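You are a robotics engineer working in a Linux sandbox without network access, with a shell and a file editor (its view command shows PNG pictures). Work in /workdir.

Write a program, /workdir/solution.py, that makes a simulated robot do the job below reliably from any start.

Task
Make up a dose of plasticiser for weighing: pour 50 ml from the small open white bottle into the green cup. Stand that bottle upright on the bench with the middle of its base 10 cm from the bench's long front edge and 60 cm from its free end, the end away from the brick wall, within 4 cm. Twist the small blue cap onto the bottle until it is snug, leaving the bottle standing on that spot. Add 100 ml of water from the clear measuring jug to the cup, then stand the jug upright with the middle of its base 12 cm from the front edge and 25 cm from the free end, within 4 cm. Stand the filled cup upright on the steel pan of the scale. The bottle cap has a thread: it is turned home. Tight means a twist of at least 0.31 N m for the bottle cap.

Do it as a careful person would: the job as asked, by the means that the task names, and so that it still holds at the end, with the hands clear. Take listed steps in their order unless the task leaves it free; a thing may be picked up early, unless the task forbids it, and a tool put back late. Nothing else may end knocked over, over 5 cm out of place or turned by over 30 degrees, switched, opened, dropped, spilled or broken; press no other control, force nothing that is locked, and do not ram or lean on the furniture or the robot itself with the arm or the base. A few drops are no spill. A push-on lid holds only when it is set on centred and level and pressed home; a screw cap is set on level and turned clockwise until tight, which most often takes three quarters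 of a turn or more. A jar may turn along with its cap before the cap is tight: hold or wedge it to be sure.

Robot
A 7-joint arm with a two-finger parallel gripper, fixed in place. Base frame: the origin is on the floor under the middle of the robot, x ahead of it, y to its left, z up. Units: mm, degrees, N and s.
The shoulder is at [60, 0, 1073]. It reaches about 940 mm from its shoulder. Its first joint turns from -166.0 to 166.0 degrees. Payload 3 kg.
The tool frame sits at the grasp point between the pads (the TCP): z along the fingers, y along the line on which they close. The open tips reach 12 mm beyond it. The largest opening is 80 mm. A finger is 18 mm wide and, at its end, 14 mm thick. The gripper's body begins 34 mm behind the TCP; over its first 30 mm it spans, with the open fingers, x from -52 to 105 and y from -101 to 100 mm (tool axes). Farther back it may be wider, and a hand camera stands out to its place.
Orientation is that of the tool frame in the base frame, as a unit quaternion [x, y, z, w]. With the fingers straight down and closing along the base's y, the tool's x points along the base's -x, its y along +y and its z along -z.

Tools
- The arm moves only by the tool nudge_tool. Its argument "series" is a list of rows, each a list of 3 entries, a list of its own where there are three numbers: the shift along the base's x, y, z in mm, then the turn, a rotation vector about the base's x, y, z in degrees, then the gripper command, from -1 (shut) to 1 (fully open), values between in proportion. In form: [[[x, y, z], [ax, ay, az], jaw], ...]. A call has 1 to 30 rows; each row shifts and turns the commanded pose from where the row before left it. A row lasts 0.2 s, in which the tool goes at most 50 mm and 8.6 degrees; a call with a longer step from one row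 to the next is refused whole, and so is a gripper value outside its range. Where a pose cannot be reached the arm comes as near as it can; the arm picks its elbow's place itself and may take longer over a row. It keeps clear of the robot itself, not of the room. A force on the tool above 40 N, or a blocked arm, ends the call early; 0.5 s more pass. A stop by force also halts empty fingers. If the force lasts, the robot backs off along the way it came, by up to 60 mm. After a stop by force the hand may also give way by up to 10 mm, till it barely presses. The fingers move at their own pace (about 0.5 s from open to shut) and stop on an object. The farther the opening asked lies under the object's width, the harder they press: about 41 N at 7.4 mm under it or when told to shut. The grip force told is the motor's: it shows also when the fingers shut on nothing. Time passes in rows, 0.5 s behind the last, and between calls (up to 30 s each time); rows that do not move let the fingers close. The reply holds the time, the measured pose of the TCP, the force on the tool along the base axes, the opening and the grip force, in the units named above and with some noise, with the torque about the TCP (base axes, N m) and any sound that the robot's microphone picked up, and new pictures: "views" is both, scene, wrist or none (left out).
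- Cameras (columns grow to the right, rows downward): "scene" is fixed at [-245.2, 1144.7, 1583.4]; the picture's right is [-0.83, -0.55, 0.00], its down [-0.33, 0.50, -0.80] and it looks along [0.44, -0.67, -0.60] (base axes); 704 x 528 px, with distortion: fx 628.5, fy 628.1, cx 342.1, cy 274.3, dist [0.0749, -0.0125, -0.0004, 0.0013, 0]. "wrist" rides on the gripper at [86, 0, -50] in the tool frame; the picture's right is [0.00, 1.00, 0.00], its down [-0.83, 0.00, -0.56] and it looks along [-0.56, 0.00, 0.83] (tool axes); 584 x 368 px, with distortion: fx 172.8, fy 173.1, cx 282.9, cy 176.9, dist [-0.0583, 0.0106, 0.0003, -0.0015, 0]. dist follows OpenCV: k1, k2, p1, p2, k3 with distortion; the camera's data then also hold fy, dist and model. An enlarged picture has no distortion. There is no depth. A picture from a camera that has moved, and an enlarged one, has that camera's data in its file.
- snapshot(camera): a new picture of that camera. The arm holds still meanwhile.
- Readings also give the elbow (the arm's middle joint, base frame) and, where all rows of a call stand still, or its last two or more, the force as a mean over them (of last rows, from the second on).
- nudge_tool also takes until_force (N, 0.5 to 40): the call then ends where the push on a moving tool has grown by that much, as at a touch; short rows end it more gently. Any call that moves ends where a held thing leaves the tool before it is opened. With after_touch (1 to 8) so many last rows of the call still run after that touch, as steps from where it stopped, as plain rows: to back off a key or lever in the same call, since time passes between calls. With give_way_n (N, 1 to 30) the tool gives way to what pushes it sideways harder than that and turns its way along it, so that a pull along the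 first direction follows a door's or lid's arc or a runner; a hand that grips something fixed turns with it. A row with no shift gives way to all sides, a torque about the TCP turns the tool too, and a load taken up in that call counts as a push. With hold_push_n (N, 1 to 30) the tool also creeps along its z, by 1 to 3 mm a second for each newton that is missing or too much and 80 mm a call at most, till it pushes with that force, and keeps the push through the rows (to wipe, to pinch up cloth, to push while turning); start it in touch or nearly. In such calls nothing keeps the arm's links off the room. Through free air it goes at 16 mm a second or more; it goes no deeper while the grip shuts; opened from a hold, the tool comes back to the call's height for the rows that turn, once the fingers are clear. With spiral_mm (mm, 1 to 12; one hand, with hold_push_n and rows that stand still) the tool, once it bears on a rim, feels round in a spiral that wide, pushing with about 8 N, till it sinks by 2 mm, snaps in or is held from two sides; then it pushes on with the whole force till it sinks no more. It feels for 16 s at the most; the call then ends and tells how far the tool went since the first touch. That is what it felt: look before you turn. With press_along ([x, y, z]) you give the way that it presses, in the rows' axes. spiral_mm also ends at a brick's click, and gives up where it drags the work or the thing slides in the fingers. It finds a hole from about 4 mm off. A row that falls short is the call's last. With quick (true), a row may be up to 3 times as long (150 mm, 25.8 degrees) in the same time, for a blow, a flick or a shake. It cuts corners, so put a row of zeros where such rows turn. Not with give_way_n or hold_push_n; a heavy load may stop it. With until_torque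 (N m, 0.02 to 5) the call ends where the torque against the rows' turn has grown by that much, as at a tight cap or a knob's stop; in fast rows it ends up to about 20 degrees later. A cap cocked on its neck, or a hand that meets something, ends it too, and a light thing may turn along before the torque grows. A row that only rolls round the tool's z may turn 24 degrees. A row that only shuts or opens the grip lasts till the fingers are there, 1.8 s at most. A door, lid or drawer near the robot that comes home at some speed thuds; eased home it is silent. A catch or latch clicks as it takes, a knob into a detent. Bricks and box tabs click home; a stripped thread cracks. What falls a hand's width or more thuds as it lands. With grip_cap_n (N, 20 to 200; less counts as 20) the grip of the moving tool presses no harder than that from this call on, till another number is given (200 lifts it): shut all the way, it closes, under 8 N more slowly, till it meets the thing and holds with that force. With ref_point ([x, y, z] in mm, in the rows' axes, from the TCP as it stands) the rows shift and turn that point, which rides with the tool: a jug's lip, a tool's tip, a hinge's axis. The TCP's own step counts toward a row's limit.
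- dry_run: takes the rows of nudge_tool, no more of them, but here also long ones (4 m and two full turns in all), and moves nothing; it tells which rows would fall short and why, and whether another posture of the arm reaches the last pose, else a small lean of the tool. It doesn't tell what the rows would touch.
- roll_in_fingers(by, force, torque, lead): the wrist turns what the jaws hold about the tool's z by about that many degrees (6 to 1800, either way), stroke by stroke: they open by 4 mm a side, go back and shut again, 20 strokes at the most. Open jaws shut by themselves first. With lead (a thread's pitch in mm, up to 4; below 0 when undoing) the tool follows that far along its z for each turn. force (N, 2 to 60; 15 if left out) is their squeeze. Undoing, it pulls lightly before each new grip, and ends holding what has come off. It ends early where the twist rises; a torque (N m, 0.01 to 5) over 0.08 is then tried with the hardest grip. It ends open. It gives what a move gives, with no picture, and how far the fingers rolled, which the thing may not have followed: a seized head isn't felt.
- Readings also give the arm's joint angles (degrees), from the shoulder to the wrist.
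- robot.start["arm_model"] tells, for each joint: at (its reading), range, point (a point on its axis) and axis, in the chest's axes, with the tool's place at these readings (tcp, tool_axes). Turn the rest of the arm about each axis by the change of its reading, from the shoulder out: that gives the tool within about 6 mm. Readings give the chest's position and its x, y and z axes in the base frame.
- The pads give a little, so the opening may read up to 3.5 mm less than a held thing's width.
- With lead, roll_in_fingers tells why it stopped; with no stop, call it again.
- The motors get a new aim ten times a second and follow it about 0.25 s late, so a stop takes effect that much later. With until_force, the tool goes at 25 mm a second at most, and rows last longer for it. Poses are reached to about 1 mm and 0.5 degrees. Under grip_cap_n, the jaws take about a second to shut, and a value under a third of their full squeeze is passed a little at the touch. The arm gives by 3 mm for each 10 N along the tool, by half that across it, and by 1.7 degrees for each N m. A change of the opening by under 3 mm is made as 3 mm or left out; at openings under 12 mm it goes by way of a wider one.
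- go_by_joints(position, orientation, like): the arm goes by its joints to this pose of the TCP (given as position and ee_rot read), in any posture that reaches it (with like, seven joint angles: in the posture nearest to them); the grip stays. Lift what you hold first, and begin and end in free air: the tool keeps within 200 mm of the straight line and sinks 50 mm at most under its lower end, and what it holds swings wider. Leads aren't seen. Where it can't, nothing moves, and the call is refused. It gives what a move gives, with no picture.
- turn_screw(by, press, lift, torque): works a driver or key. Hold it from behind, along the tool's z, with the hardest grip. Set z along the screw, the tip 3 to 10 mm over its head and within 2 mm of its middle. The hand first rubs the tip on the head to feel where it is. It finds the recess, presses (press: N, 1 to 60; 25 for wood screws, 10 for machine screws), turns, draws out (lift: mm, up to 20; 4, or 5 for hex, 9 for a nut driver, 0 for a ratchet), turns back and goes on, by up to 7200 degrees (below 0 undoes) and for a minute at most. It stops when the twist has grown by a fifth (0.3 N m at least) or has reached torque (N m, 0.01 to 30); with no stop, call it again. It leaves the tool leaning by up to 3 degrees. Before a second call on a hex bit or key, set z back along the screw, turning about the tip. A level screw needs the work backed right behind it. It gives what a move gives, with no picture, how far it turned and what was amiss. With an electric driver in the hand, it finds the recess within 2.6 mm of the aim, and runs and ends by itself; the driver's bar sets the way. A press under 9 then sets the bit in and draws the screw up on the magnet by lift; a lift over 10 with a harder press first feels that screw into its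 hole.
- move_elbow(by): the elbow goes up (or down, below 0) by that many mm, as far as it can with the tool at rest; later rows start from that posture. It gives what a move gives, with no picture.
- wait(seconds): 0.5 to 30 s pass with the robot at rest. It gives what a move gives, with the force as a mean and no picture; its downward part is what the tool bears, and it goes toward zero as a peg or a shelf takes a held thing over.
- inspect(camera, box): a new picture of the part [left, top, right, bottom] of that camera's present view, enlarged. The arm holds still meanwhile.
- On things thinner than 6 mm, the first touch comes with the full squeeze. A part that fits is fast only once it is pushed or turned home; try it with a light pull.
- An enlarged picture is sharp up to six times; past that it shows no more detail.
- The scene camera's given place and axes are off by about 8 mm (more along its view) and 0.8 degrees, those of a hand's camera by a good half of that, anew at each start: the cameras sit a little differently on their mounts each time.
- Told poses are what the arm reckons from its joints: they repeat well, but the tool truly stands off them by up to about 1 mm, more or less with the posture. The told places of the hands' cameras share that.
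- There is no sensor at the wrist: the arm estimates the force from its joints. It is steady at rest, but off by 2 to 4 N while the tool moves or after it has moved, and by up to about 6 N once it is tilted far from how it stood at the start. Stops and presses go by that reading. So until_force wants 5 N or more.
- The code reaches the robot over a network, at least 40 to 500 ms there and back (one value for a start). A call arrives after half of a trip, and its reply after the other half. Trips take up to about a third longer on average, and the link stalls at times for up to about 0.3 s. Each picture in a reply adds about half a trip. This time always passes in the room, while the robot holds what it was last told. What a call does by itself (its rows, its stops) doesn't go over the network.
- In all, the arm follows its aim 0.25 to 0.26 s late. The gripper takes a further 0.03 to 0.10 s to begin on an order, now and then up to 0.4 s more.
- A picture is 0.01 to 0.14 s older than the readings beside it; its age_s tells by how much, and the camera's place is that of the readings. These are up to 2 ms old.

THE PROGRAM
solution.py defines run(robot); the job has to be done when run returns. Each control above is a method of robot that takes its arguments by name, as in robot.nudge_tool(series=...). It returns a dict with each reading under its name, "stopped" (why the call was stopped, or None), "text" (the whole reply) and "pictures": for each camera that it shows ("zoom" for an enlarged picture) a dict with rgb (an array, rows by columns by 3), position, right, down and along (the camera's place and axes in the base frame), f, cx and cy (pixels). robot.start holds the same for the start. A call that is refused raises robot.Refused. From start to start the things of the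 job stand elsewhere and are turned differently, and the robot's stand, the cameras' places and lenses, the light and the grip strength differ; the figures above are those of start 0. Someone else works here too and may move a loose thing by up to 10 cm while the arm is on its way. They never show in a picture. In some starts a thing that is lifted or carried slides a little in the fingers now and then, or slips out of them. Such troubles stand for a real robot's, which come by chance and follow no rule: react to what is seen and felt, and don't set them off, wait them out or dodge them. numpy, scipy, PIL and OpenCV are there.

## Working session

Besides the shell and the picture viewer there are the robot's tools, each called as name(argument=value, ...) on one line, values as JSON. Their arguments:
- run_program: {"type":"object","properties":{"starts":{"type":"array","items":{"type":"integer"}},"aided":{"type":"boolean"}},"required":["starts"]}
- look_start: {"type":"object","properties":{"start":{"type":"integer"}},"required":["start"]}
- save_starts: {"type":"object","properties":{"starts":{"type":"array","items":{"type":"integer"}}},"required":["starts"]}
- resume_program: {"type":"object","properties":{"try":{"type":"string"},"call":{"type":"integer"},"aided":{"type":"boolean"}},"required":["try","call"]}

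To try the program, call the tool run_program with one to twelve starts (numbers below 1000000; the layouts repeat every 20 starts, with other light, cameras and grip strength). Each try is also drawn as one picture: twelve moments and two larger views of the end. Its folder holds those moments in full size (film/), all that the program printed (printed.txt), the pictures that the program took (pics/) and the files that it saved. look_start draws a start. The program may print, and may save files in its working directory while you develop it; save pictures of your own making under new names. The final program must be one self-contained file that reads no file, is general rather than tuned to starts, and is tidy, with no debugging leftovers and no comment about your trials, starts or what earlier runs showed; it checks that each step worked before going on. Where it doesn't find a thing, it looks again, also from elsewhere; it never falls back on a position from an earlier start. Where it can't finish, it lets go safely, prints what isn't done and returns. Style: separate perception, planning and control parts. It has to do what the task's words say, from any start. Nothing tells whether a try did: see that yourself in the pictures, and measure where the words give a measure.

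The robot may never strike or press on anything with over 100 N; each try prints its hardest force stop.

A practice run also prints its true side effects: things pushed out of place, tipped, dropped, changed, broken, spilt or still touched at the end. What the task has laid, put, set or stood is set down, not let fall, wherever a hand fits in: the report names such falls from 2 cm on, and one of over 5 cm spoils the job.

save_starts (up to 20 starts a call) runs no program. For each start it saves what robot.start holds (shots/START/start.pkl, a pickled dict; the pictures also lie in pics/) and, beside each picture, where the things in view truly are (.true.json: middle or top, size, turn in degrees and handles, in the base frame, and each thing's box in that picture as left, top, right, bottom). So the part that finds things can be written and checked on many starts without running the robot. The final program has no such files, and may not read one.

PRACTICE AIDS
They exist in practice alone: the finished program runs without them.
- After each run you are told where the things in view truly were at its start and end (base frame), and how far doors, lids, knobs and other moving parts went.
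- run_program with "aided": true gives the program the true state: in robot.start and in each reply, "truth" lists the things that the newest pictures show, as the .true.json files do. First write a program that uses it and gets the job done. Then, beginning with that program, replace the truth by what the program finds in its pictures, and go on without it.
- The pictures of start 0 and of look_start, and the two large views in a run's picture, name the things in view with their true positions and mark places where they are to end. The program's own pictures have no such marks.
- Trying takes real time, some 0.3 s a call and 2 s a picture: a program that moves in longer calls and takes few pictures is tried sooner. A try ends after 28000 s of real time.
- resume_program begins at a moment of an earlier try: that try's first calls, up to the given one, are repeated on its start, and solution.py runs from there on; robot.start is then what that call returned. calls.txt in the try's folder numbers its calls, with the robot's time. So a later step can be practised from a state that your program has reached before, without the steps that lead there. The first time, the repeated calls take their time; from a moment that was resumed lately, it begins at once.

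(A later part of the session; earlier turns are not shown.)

```bash
cd /workdir; ls; ls src dev; wc -l src/*
```

```text
dev
pics
runs
shots
solution.py
src
src_bak1
src_bak2
src_bak3
start0
dev:
__pycache__
base.py
build.py
cal.py
data.py
geo.py
held_bottle.pkl
heldset.py
hl.py
kin.py
lib.py
m0.npy
mont.py
plot.py
rd.py
showlog.py
tail_cal.py
tail_cal2.py
tail_cal3.py
tail_cap.py
tail_flow.py
tail_full.py
tail_log.py
world.py

src:
10_model.py
20_view.py
22_things.py
24_bench.py
26_close.py
30_plan.py
35_manoeuvre.py
40_control.py
45_observer.py
50_hands.py
60_job.py
   153 src/10_model.py
   204 src/20_view.py
   216 src/22_things.py
    71 src/24_bench.py
   105 src/26_close.py
   261 src/30_plan.py
   301 src/35_manoeuvre.py
   117 src/40_control.py
   181 src/45_observer.py
   452 src/50_hands.py
   121 src/60_job.py
  2182 total
```

```bash
cd /workdir; cat src/10_model.py src/20_view.py src/22_things.py
```

```text
"""Dose plasticiser and water into the green cup, cap the bottle and stand the cup on the scale.

The file has five parts: the known shapes, perception, planning, control, and the job itself.
Lengths are in mm, angles in degrees (joint angles in radians), volumes in ml.
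"""
import collections
import copy
import itertools

import cv2
import numpy as np
from scipy.ndimage import map_coordinates
from scipy.optimize import least_squares
from scipy.spatial.transform import Rotation

# ======================================================================================
# The task and the shapes of its things
# ======================================================================================

PLASTICISER_DOSE = 50.0
WATER_DOSE = 100.0
SPOTS = {"bottle": (600.0, 100.0), "jug": (250.0, 120.0)}       # from the bench's free end, from its front edge
SPOT_TOLERANCE = 40.0
TIGHT = 0.31                        # N m

BENCH_Z = 850.0
PAN_Z = 955.0
PAN_SIZE = (316.0, 230.0)
SCALE_FRONT = (196.0, 36.0)         # the housing's front edge: ahead of the pan's middle, over the bench

# Outlines of the round things as (radius, height) from the foot up.
OUTLINE = {
    "bottle": np.array([[35.0, 0.0], [35.0, 113.0], [16.4, 144.0], [16.4, 165.0]]),
    "cup": np.array([[39.0, 0.0], [51.85, 85.0]]),
    "jug": np.array([[50.0, 0.0], [60.0, 145.0]]),
    "cap": np.array([[19.0, 0.0], [19.0, 16.0]]),
}
HEIGHT = {name: outline[-1, 1] for name, outline in OUTLINE.items()}
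INNER = {"bottle": np.array([[33.5, 3.0], [33.5, 113.0], [14.0, 144.0], [14.0, 165.0]]),
         "jug": np.array([[47.5, 4.0], [57.5, 145.0]])}
CAP_HOME = 152.0                    # the height of the cap's lower edge when it is screwed down
THREAD_LEAD = 4.5
JUG_SPOUT = 70.5                    # the spout's tip from the jug's axis
JUG_HANDLE = (89.0, 102.5, 10.0)    # inner and outer face from the axis, half width
JUG_HANDLE_Z = (27.0, 138.0)

UP = np.array([0.0, 0.0, 1.0])


class Trouble(Exception):
    """A step did not work out."""


def heading(angle):
    """Level unit vector(s) at this angle from the base's x."""
    angle = np.radians(angle)
    return np.stack([np.cos(angle), np.sin(angle), np.zeros_like(angle)], -1)


def bearing(vector):
    return float(np.degrees(np.arctan2(vector[1], vector[0])))


def wrap(angle):
    return (angle + 180.0) % 360.0 - 180.0


def pose(position=(0.0, 0.0, 0.0), turn=(0.0, 0.0, 0.0)):
    """4 x 4 pose from a position and a rotation vector."""
    result = np.eye(4)
    result[:3, :3] = Rotation.from_rotvec(turn, degrees=True).as_matrix()
    result[:3, 3] = position
    return result


def aimed_pose(position, z, x):
    """Pose with its z along one direction and its x as near to another as can be."""
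    z = np.asarray(z, float) / np.linalg.norm(z)
    x = np.asarray(x, float) - z * (z @ x)
    x /= np.linalg.norm(x)
    result = pose(position)
    result[:3, :3] = np.column_stack([x, np.cross(z, x), z])
    return result


def stance(keys):
    """Pose(s) of a vessel from (x, y, z, yaw, tilt): its foot, where it pours to, how far it leans."""
    keys = np.asarray(keys, float)
    yaw, tilt = np.radians(keys[..., 3]), np.radians(keys[..., 4])
    cy, sy, ct, st = np.cos(yaw), np.sin(yaw), np.cos(tilt), np.sin(tilt)
    result = np.zeros(keys.shape[:-1] + (4, 4))
    result[..., :3, 0] = np.stack([cy * ct, sy * ct, -st], -1)
    result[..., :3, 1] = np.stack([-sy, cy, 0 * cy], -1)
    result[..., :3, 2] = np.stack([cy * st, sy * st, ct], -1)
    result[..., :3, 3] = keys[..., :3]
    result[..., 3, 3] = 1.0
    return result


def key_of(frame, yaw):
    """The stance nearest to a pose, its yaw taken near a given one."""
    yaw = yaw + wrap(bearing(frame[:3, 1]) - 90.0 - yaw)
    return np.r_[frame[:3, 3], yaw, np.degrees(np.arctan2(frame[:3, 2] @ heading(yaw), frame[2, 2]))]


def carried(frame, points):
    """Points given in a frame, expressed in that frame's parent."""
    return np.asarray(points, float) @ frame[:3, :3].T + frame[:3, 3]


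def turn_between(start, end):
    """Rotation vector(s) in the base's axes that lead from one pose to the other."""
    relative = end[..., :3, :3] @ np.swapaxes(start[..., :3, :3], -1, -2)
    return Rotation.from_matrix(relative.reshape(-1, 3, 3)).as_rotvec(degrees=True).reshape(relative.shape[:-1])


def blend(start, end, shares):
    """Poses on the straight way between two poses."""
    shares = np.asarray(shares, float)[:, None]
    result = np.tile(np.eye(4), (len(shares), 1, 1))
    result[:, :3, 3] = start[..., :3, 3] + shares * (end[..., :3, 3] - start[..., :3, 3])
    result[:, :3, :3] = (Rotation.from_rotvec(shares * turn_between(start, end), degrees=True).as_matrix()
                         @ start[..., :3, :3])
    return result


def circle(radius, count, start=0.0, end=360.0):
    return radius * heading(np.linspace(start, end, count, endpoint=False))


class Bench:
    """The bench's own axes: u from the free end along the front edge, v from that edge inward."""

    def __init__(self, corner, yaw):
        self.yaw = yaw
        self.frame = pose([corner[0], corner[1], BENCH_Z], [0.0, 0.0, yaw])

    def point(self, u, v, height=0.0):
        return carried(self.frame, [u, v, height])

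    def local(self, points):
        return (np.asarray(points) - self.frame[:3, 3]) @ self.frame[:3, :3]


class Scene:
    """What is known of the workplace: the bench, the pan's middle, and each thing's foot and yaw."""

    def __init__(self, bench=None):
        self.bench = bench
        self.pan = None
        self.foot = {}
        self.yaw = {}
        self.capped = False


# ======================================================================================
# Perception
# ======================================================================================

OFF_PICTURE = -100.0
FINGER_DISTANCE = 85.0              # from the hand's camera: nearer things are not hidden by the hand


class View:
    """A picture with its camera. The pictures of the hand's camera share one mount correction."""

    def __init__(self, picture, mount=None, tool=None, gap=0.0):
        self.told = aimed_pose(picture["position"], picture["along"], np.array(picture["right"], float))
        self.mount = mount
        self.lens = np.array([[picture["f"], 0.0, picture["cx"]],
                              [0.0, picture.get("fy", picture["f"]), picture["cy"]], [0.0, 0.0, 1.0]])
        self.dist = np.array(picture.get("dist", np.zeros(5)), float)
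        self.levels = np.log(cv2.GaussianBlur(picture["rgb"].astype(np.float32), (0, 0), 0.7) + 8.0)
        self.flows = {}
        levels = self.levels.copy()
        self.hidden = np.zeros(levels.shape[:2], bool) if tool is None else self.hand_mask(levels.shape, tool, gap)
        levels[self.hidden] = np.nan
        red, green, blue = np.moveaxis(levels, 2, 0)
        self.channels = {"light": (red + green + blue) / 3.0, "pale": blue, "tan": red - blue,
                         "white": 2.0 * blue - red,
                         "green": np.minimum(green - red, 2.0 * (green - blue) + 0.3),
                         "blue": np.minimum(blue - red, 2.0 * (blue - green) + 0.1)}

    @property
    def frame(self):
        return self.told if self.mount is None else self.told @ self.mount.correction

    @property
    def eye(self):
        return self.frame[:3, 3]

    @property
    def doubt(self):
        """How far off, in mm, an edge may show as long as the camera's mount is not known."""
        return 0.0 if self.mount is not None and self.mount.links else 3.5

    def grain(self, point):
        """How many mm a pixel spans at a point."""
        return float(np.linalg.norm(point - self.eye)) / self.lens[0, 0]

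    def hand_mask(self, shape, tool, gap):
        """The pixels that the fingers and the palm may cover."""
        columns, rows = np.meshgrid(np.arange(0, shape[1], 4) + 1.5, np.arange(0, shape[0], 4) + 1.5)
        camera = np.linalg.inv(tool) @ self.told
        rays = self.bearings(np.dstack([columns, rows])) @ camera[:3, :3].T
        hit = np.zeros(rows.shape, bool)
        for side in (-1.0, 1.0):
            for low, high in (((-14, gap / 2 - 5, -18), (15, gap / 2 + 22, 17)),
                              ((-16, gap / 2 - 3, -50), (18, gap / 2 + 32, -12)),
                              ((-35, 0, -110), (37, 110, -35))):
                spans = (np.array([low, high]) * [1.0, side, 1.0] - camera[:3, 3])[:, None, None] / (rays + 1e-9)
                hit |= np.maximum(spans.min(0).max(-1), 0.0) < spans.max(0).min(-1)
        return np.kron(hit, np.ones((4, 4), bool))[:shape[0], :shape[1]]

    def without(self, mask):
        """This view with some pixels blanked out."""
        view = copy.copy(self)
        view.hidden = self.hidden | (mask > 0)
        view.channels = {key: np.where(view.hidden, np.nan, channel) for key, channel in self.channels.items()}
        return view

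    def without_green(self):
        return self.without(cv2.dilate((self.channels["green"] > 0.22).astype(np.uint8), np.ones((7, 7), np.uint8)))

    def without_thing(self, name, frame):
        """This view but for where a thing in this pose shows."""
        mask = np.zeros(self.hidden.shape, np.uint8)
        rings = [self.project(carried(frame, circle(radius + 2.0, 36) + height * UP)) for radius, height in OUTLINE[name]]
        for pair in zip(rings, rings[1:]):
            pixels = np.vstack(pair)
            pixels = pixels[(pixels != OFF_PICTURE).any(1)]
            if len(pixels) > 2:
                cv2.fillConvexPoly(mask, cv2.convexHull(pixels.round().astype(np.int32)), 1)
        return self.without(mask)

    def bearings(self, pixels):
        """Rays through pixels in the camera's own axes."""
        flat = cv2.undistortPoints(np.reshape(pixels, (-1, 1, 2)).astype(float), self.lens, self.dist)
        return np.column_stack([flat[:, 0], np.ones(len(flat))]).reshape(np.shape(pixels)[:-1] + (3,))

    def project(self, points):
        local = (points - self.eye) @ self.frame[:3, :3]
        depth = np.maximum(local[..., 2], 1e-3)
        x, y = local[..., 0] / depth, local[..., 1] / depth
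        r2 = np.minimum(x * x + y * y, 6.0)
        k1, k2, p1, p2, k3 = self.dist
        gain = 1.0 + r2 * (k1 + r2 * (k2 + r2 * k3))
        x, y = (x * gain + 2 * p1 * x * y + p2 * (r2 + 2 * x * x), y * gain + p1 * (r2 + 2 * y * y) + 2 * p2 * x * y)
        pixels = np.stack([x, y], -1) * np.diag(self.lens)[:2] + self.lens[:2, 2]
        return np.where((r2 < 6.0)[..., None] & (local[..., 2:] > 1.0), pixels, OFF_PICTURE)

    def sample(self, channel, points):
        """A channel's values where these points show; NaN where they don't."""
        pixels = self.project(points)
        return map_coordinates(self.channels[channel], [pixels[..., 1], pixels[..., 0]], order=1, cval=np.nan)

    def flow(self, scale):
        """The way of the brightness changes round each pixel, as cosine and sine of twice its angle."""
        if scale not in self.flows:
            levels = cv2.GaussianBlur(self.levels, (0, 0), 0.57)
            across, down = cv2.Sobel(levels, -1, 1, 0, scale=0.125), cv2.Sobel(levels, -1, 0, 1, scale=0.125)
            xx, yy, xy = (across * across).mean(2), (down * down).mean(2), (across * down).mean(2)
            self.flows[scale] = [cv2.GaussianBlur(part / (xx + yy + 0.012 ** 2), (0, 0), scale)
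                                 for part in (xx - yy, 2.0 * xy)]
        return self.flows[scale]

    def alignment(self, points, tangents, scale):
        """From -1 to 1, how well the picture's lines run along these tangents; NaN where they don't show."""
        pixels = self.project(points)
        run = self.project(points + tangents) - pixels
        angle, places = 2.0 * np.arctan2(run[..., 1], run[..., 0]), [pixels[..., 1], pixels[..., 0]]
        cosine, sine = (map_coordinates(part, places, order=1, cval=np.nan) for part in self.flow(scale))
        hidden = map_coordinates(self.hidden, places, order=0) & (np.linalg.norm(points - self.eye, axis=-1) > FINGER_DISTANCE)
        return np.where(hidden, np.nan, -cosine * np.cos(angle) - sine * np.sin(angle))


def grid(frame, xs, ys):
    """Points of a frame's level plane, rows along y and columns along x."""
    x, y = np.meshgrid(xs, ys)
    return carried(frame, np.dstack([x, y, np.zeros_like(x)]))


def smoothed(chart, sigma):
    """Gaussian mean of a chart that has gaps."""
    known = np.isfinite(chart)
    total, weight = (cv2.GaussianBlur(layer.astype(np.float32), (0, 0), sigma)
                     for layer in (np.where(known, chart, 0.0), known))
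    return np.where(known, total / np.maximum(weight, 1e-6), np.nan)


class Mount:
    """How the hand's camera sits off its told place, learnt from the marks on the bench top."""

    PATCH, REACH, GRAIN = 12, 11, 1.5       # half a patch and how far it is sought, in cells; mm a cell

    def __init__(self):
        self.error = np.zeros(6)
        self.correction = np.eye(4)
        self.views = []
        self.links = []

    def chart(self, view, bench):
        points = grid(bench.frame, np.arange(0.0, 1100.0, self.GRAIN), np.arange(0.0, 300.0, self.GRAIN))
        chart = view.sample("pale", points)
        drop = view.eye - points
        chart[np.linalg.norm(drop, axis=2) ** 2 / drop[..., 2] / view.lens[0, 0] > 3.2] = np.nan
        return points, (smoothed(chart, 0.8) - smoothed(chart, 5.0)).astype(np.float32)

    def matches(self, first, second):
        """Cells of one chart and where the other shows the same marks."""
        half, wide = self.PATCH, self.PATCH + self.REACH
        usable = [cv2.erode(np.isfinite(chart).astype(np.uint8), np.ones((2 * size + 1,) * 2, np.uint8), borderValue=0)
                  for chart, size in ((first, half), (second, wide))]
        pairs = []
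        for row, column in np.argwhere((usable[0] & usable[1])[::half, ::half]) * half:
            fit = cv2.matchTemplate(second[row - wide:row + wide + 1, column - wide:column + wide + 1],
                                    first[row - half:row + half + 1, column - half:column + half + 1],
                                    cv2.TM_CCOEFF_NORMED)
            i, j = np.unravel_index(np.argmax(fit), fit.shape)
            if fit[i, j] < 0.75 or not (0 < i < 2 * self.REACH and 0 < j < 2 * self.REACH):
                continue
            top = fit[i - 1:i + 2, j - 1:j + 2]
            mixed = (top[0, 0] + top[2, 2] - top[0, 2] - top[2, 0]) / 4.0
            bend = np.array([[top[0, 1] + top[2, 1] - 2 * top[1, 1], mixed], [mixed, top[1, 0] + top[1, 2] - 2 * top[1, 1]]])
            if np.linalg.eigvalsh(bend).max() < -0.04:
                fine = -np.linalg.solve(bend, [(top[2, 1] - top[0, 1]) / 2.0, (top[1, 2] - top[1, 0]) / 2.0])
                pairs.append([[row, column], [row + i - self.REACH + fine[0], column + j - self.REACH + fine[1]]])
        return np.reshape(pairs, (-1, 2, 2))

    def learn(self, views, bench):
        """Match these views with the earlier ones and with each other, then fit the mount anew."""
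        charts = [self.chart(view, bench)[1] for view in self.views]
        for view in views:
            chart = self.chart(view, bench)[1]
            for other, other_chart in zip(self.views, charts):
                cells = self.matches(other_chart, chart) if np.abs(other.told - view.told).max() > 0.05 else []
                if len(cells) >= 4:
                    points = carried(bench.frame, np.dstack([cells[..., ::-1] * self.GRAIN, 0.0 * cells[..., 0]]))
                    self.links.append([(each.told, each.bearings(each.project(points[:, k])))
                                       for k, each in enumerate((other, view))])
            self.views.append(view)
            charts.append(chart)
        for loss, scale in (("soft_l1", 1.0), ("cauchy", 0.4)):
            self.error = least_squares(self.misfit, self.error, loss=loss, f_scale=scale).x
        self.correction = pose(self.error[:3], self.error[3:])

    def misfit(self, error):
        """How far the two sightings of each mark lie apart on the bench, and a pull toward no error."""
        parts = [error / [8.0, 8.0, 8.0, 1.0, 1.0, 1.0] * 0.3]
        for link in self.links:
            places = []
            for told, bearings in link:
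                frame = told @ pose(error[:3], error[3:])
                rays = bearings @ frame[:3, :3].T
                places.append(frame[:2, 3] + rays[:, :2] * (BENCH_Z - frame[2, 3]) / rays[:, 2:])
            parts.append((places[0] - places[1]).ravel())
        return np.concatenate(parts)


# ---- finding the round things

# Rings that give a thing away from above: channel, height, (radius, weight) pairs, the contrast that counts fully.
RINGS = {
    "cup": [("green", 85.0, ((46.0, 1.0), (58.0, -1.0)), 0.3), ("green", 85.0, ((25.0, 1.0), (85.0, -1.0)), 0.3)],
    "cap": [("blue", 16.0, ((14.0, 1.0), (25.0, -1.0)), 0.4)],
    "bottle": [("light", 160.0, ((6.0, -1.0), (16.0, 1.0)), 1.0), ("pale", 113.0, ((31.0, 1.0), (40.0, -1.0)), 0.25)],
}
# The channel in which a thing stands out from its ground, the contrast that counts fully, the height it shows from.
STANDS_OUT = {"cup": ("green", 0.45, 45.0), "cap": ("blue", 0.8, 0.0), "bottle": ("white", 0.3, 0.0)}
LEAST_SUPPORT = {"cup": 0.5, "cap": 0.55, "bottle": 0.55, "jug": 0.4}
JUG_RIM = np.array([[0, 70.0], [6, 69.3], [12, 66.6], [18, 63.9], [24, 61.5], [30, 60.1], [38, 59.3], [48, 58.9]])
MOUTH_RADIUS = 14.8


def placed(points, frames):
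    """Points of a thing with the thing in each of these poses: (poses, points, 3)."""
    return points @ np.swapaxes(frames[:, :3, :3], 1, 2) + frames[:, None, :3, 3]


class Edge:
    """Points along an edge of a thing, and how a channel changes across it."""

    STEP = ((-1.0, 1.0), (1.0, -1.0))
    LINE = ((-1.0, -0.6), (0.0, 1.0), (1.0, -0.4))

    def __init__(self, channel, points, outward, full, taps=STEP, signed=True):
        self.channel, self.points, self.outward = channel, points, outward
        self.full, self.taps, self.signed = full, taps, signed

    def evidence(self, view, frames, width):
        """From -1 to 1 for each point (NaN if unseen), with the thing in each of these poses."""
        contrast = sum(weight * view.sample(self.channel, placed(self.points + offset * width * self.outward, frames))
                       for offset, weight in self.taps)
        return np.tanh((contrast if self.signed else np.abs(contrast)) / self.full * 1.2)


class Contour:
    """Points along lines of a thing that show by their direction alone, whatever their colour."""

    def __init__(self, lines):
        self.points = np.vstack([(line[1:] + line[:-1]) / 2.0 for line in lines])
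        self.tangents = np.vstack([np.diff(line, axis=0) / 4.0 for line in lines])

    def keep(self, chosen):
        self.points, self.tangents = self.points[chosen], self.tangents[chosen]
        return self

    def evidence(self, view, frames, scale):
        return view.alignment(placed(self.points, frames), self.tangents @ np.swapaxes(frames[:, :3, :3], 1, 2), scale)


def support(view, edges, frames, width, shown=0.4):
    """Mean evidence of the edges' visible points, less where under this share of them shows."""
    evidence = np.concatenate([edge.evidence(view, frames, width) for edge in edges], 1)
    return np.nansum(evidence, 1) / np.maximum(np.isfinite(evidence).sum(1), shown * evidence.shape[1])


def is_hidden(name, points, eye, reach):
    """Whether the lines of sight through these points pass through the thing, within this reach of them."""
    sights = (eye - points) / np.linalg.norm(eye - points, axis=1, keepdims=True)
    along = points[:, None] + reach[:, None] * sights[:, None]
    radius = np.interp(along[..., 2], OUTLINE[name][:, 1], OUTLINE[name][:, 0], left=0.0, right=0.0)
    return (np.hypot(along[..., 0], along[..., 1]) < radius).any(1)


def flanks(name, eye, spacing):
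    """The lines where a round thing's wall turns away from an eye in the thing's frame."""
    lines = []
    for (r0, h0), (r1, h1) in zip(OUTLINE[name], OUTLINE[name][1:]):
        cosine = (r0 + (r1 - r0) / (h1 - h0) * (eye[2] - h0)) / max(np.hypot(*eye[:2]), 1e-6)
        for side in (-1.0, 1.0) if abs(cosine) < 1.0 else ():
            radial = heading(bearing(eye) + side * np.degrees(np.arccos(cosine)))
            lines.append(np.linspace(r0 * radial + h0 * UP, r1 * radial + h1 * UP, int((h1 - h0) / spacing) + 2)[1:-1])
    return lines


def silhouette(name, eye):
    """The edge between a round thing and its ground, for an eye in the thing's frame."""
    channel, full, lowest = STANDS_OUT[name]
    count = 48 if name == "cap" else 72
    points = np.vstack([circle(radius, count) + height * UP for radius, height in OUTLINE[name]] + flanks(name, eye, 5.0))
    outward = heading(np.degrees(np.arctan2(points[:, 1], points[:, 0])))
    facing = np.abs((outward * (eye - points)).sum(1)) / np.linalg.norm(eye - points, axis=1)
    free = ~is_hidden(name, points + 1.5 * outward, eye, np.arange(-200.0, 200.0)) & (facing < 0.85) & (points[:, 2] >= lowest)
    return Edge(channel, points[free], outward[free], full)


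def jug_rim(angles):
    return np.interp(np.abs(wrap(angles)), *JUG_RIM.T)[:, None] * heading(angles) + HEIGHT["jug"] * UP


def ring(radius, height, count):
    return radius * heading(np.linspace(0.0, 360.0, count + 1)) + height * UP


def jug_lines(foot=True):
    handle = [np.linspace([-90.0, y, 132.0], [-62.0, y, 132.0], 12) for y in (-9.0, 9.0)]
    return handle + [jug_rim(np.linspace(0.0, 360.0, 145))] + ([ring(50.0, 1.0, 48)] if foot else [])


def contour_of(name, eye, in_hand=False):
    """The lines of a thing that show to an eye in the thing's frame. From close above, the jug's water hides its foot."""
    if name == "jug":
        return Contour(flanks(name, eye, 3.0) + jug_lines(not in_hand))
    contour = Contour(flanks(name, eye, 3.0) + [ring(radius, height, 2 * int(radius + 6.0)) for radius, height in OUTLINE[name]])
    return contour.keep(~is_hidden(name, contour.points * [1.03, 1.03, 1.0], eye, np.arange(3.0, 200.0)))


def jug_marks():
    """The edges that tell which way the jug points: its rim with the spout, and its handle."""
    rim = jug_rim(np.r_[np.arange(-45.0, 45.0, 2.5), np.arange(45.0, 315.0, 5.0)])
    outward = np.cross(np.roll(rim, -1, 0) - np.roll(rim, 1, 0), UP)
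    outward /= np.linalg.norm(outward, axis=1, keepdims=True)
    sides = np.array([[x, y, 135.0] for x in np.arange(-92.0, -63.0, 2.5) for y in (-JUG_HANDLE[2], JUG_HANDLE[2])])
    return [Edge("light", rim, outward, 0.06, Edge.LINE),
            Edge("pale", sides, sides * [0.0, 1.0 / JUG_HANDLE[2], 0.0], 0.12, signed=False)]


def eye_in(frame, view):
    return carried(np.linalg.inv(frame), view.eye)


def best_of(rate, start, steps, count=3, rounds=4):
    """Coarse-to-fine search on a grid round a start: (best point, its rating)."""
    best, steps = np.array(start, float), np.array(steps, float)
    for _ in range(rounds):
        spans = [np.arange(-count, count + 1) * step if step else [0.0] for step in steps]
        tried = best + np.array(list(itertools.product(*spans)))
        ratings = rate(tried)
        best, steps, count = tried[np.argmax(ratings)], steps / 2.5, 2
    return best, float(ratings.max())


def fit_jug(view, foot, yaw, reach):
    """Fit the jug near this foot, seeking its yaw all round if none is given: (foot, yaw, support)."""
    key = np.r_[foot, yaw or 0.0, 0.0]
    grain = view.grain(foot + HEIGHT["jug"] * UP)
    scale, step = (1.2, 2.0 * grain) if grain > 0.8 else (2.0, 2.0)

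    def lines(keys):
        return support(view, [contour_of("jug", eye_in(stance(key), view))], stance(keys), scale, 0.5)

    def all_round(keys):
        return (support(view, jug_marks(), stance(keys), max(2.2, 1.7 * grain), 0.85)
                + 1.5 * support(view, [Contour(jug_lines())], stance(keys), scale, 0.85))

    key, _ = best_of(lines, key, [step, step, 0, 0, 0], int(np.ceil(reach / step)), 2)
    if yaw is None:
        shifts = np.arange(-2.0, 2.5) * 0.9 * step
        turned = key + np.array(list(itertools.product(shifts, shifts, [0.0], np.arange(0.0, 360.0, 5.0), [0.0])))
        key, _ = best_of(all_round, turned[np.argmax(all_round(turned))], [1.0, 1.0, 0, 1.5, 0], 2, 2)
    else:
        key, _ = best_of(lines, key, [1.0, 1.0, 0, 3.0, 0], 3, 2)
    return key[:3], key[3], float(lines(key[None])[0])


def fit_thing(view, name, foot, yaw=None, reach=6.0):
    """Fit an upright thing near this foot: (foot, yaw, support)."""
    if name == "jug":
        return fit_jug(view.without_green(), foot, yaw, reach)
    key = np.r_[foot, 0.0, 0.0]
    edges = [silhouette(name, view.eye - foot)]
    width = max(1.0, view.doubt, 1.7 * view.grain(foot + HEIGHT[name] * UP))
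    key, rating = best_of(lambda keys: support(view, edges, stance(keys), width, 0.5),
                          key, [0.8 * width, 0.8 * width, 0, 0, 0], int(np.ceil(reach / 0.8 / width)), 4)
    return key[:3], 0.0, rating


def ring_map(view, name, frame, xs, ys):
    """How much each cell of a level grid looks like the foot of this thing."""
    cell = xs[1] - xs[0]
    pad = int(90.0 / cell)
    wide = grid(frame, *[np.arange(-pad, len(each) + pad) * cell + each[0] for each in (xs, ys)])

    def moved(chart, offset):
        column, row = np.round(offset[:2] / cell).astype(int) + pad
        return chart[row:row + len(ys), column:column + len(xs)]

    votes = []
    if name == "jug":
        view = view.without_green()
        for radius, height in ((JUG_RIM[-1, 1], HEIGHT["jug"]), OUTLINE["jug"][0]):
            for angle in np.arange(0.0, 180.0, 12.0):
                chart = view.alignment(wide + height * UP, frame[:3, :3] @ heading(angle + 90.0), 1.2)
                votes += [moved(chart, side * radius * heading(angle)) for side in (-1.0, 1.0)]
    for channel, height, taps, full in RINGS.get(name, ()):
        chart = view.sample(channel, wide + height * UP)
        votes += [np.clip(sum(weight * moved(chart, radius * radial) for radius, weight in taps) / full, -1.0, 1.0)
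                  for radial in circle(1.0, 40)]
    return np.nan_to_num(votes).mean(0)


def likely_feet(view, name, frame, xs, ys, count=3):
    """The best matches for a thing in a region of a level frame, the best first: (foot, yaw, support)."""
    ratings = ring_map(view, name, frame, xs, ys)
    feet = grid(frame, xs, ys)
    found = []
    for _ in range(count):
        foot = feet[np.unravel_index(np.argmax(ratings), ratings.shape)]
        found.append(fit_thing(view, name, foot, reach=12.0))
        ratings = np.where(np.linalg.norm(feet - foot, axis=2) < 30.0, -1.0, ratings)
    return sorted(found, key=lambda each: -each[2])


def has_dark_mouth(view, foot):
    """Whether the top of a bottle at this foot shows an opening."""
    top = foot + HEIGHT["bottle"] * UP
    away = (top - view.eye) * [1.0, 1.0, 0.0] / (view.eye[2] - top[2])
    if np.linalg.norm(away) > 0.8:
        return True
    inside = view.sample("light", top - 9.0 * away + circle(3.0, 8))
    rim = view.sample("light", top + circle(MOUTH_RADIUS, 24))
    return bool(np.nanmedian(np.r_[rim, -9.0]) - np.nanmedian(np.r_[inside, 9.0]) > 0.5)
```

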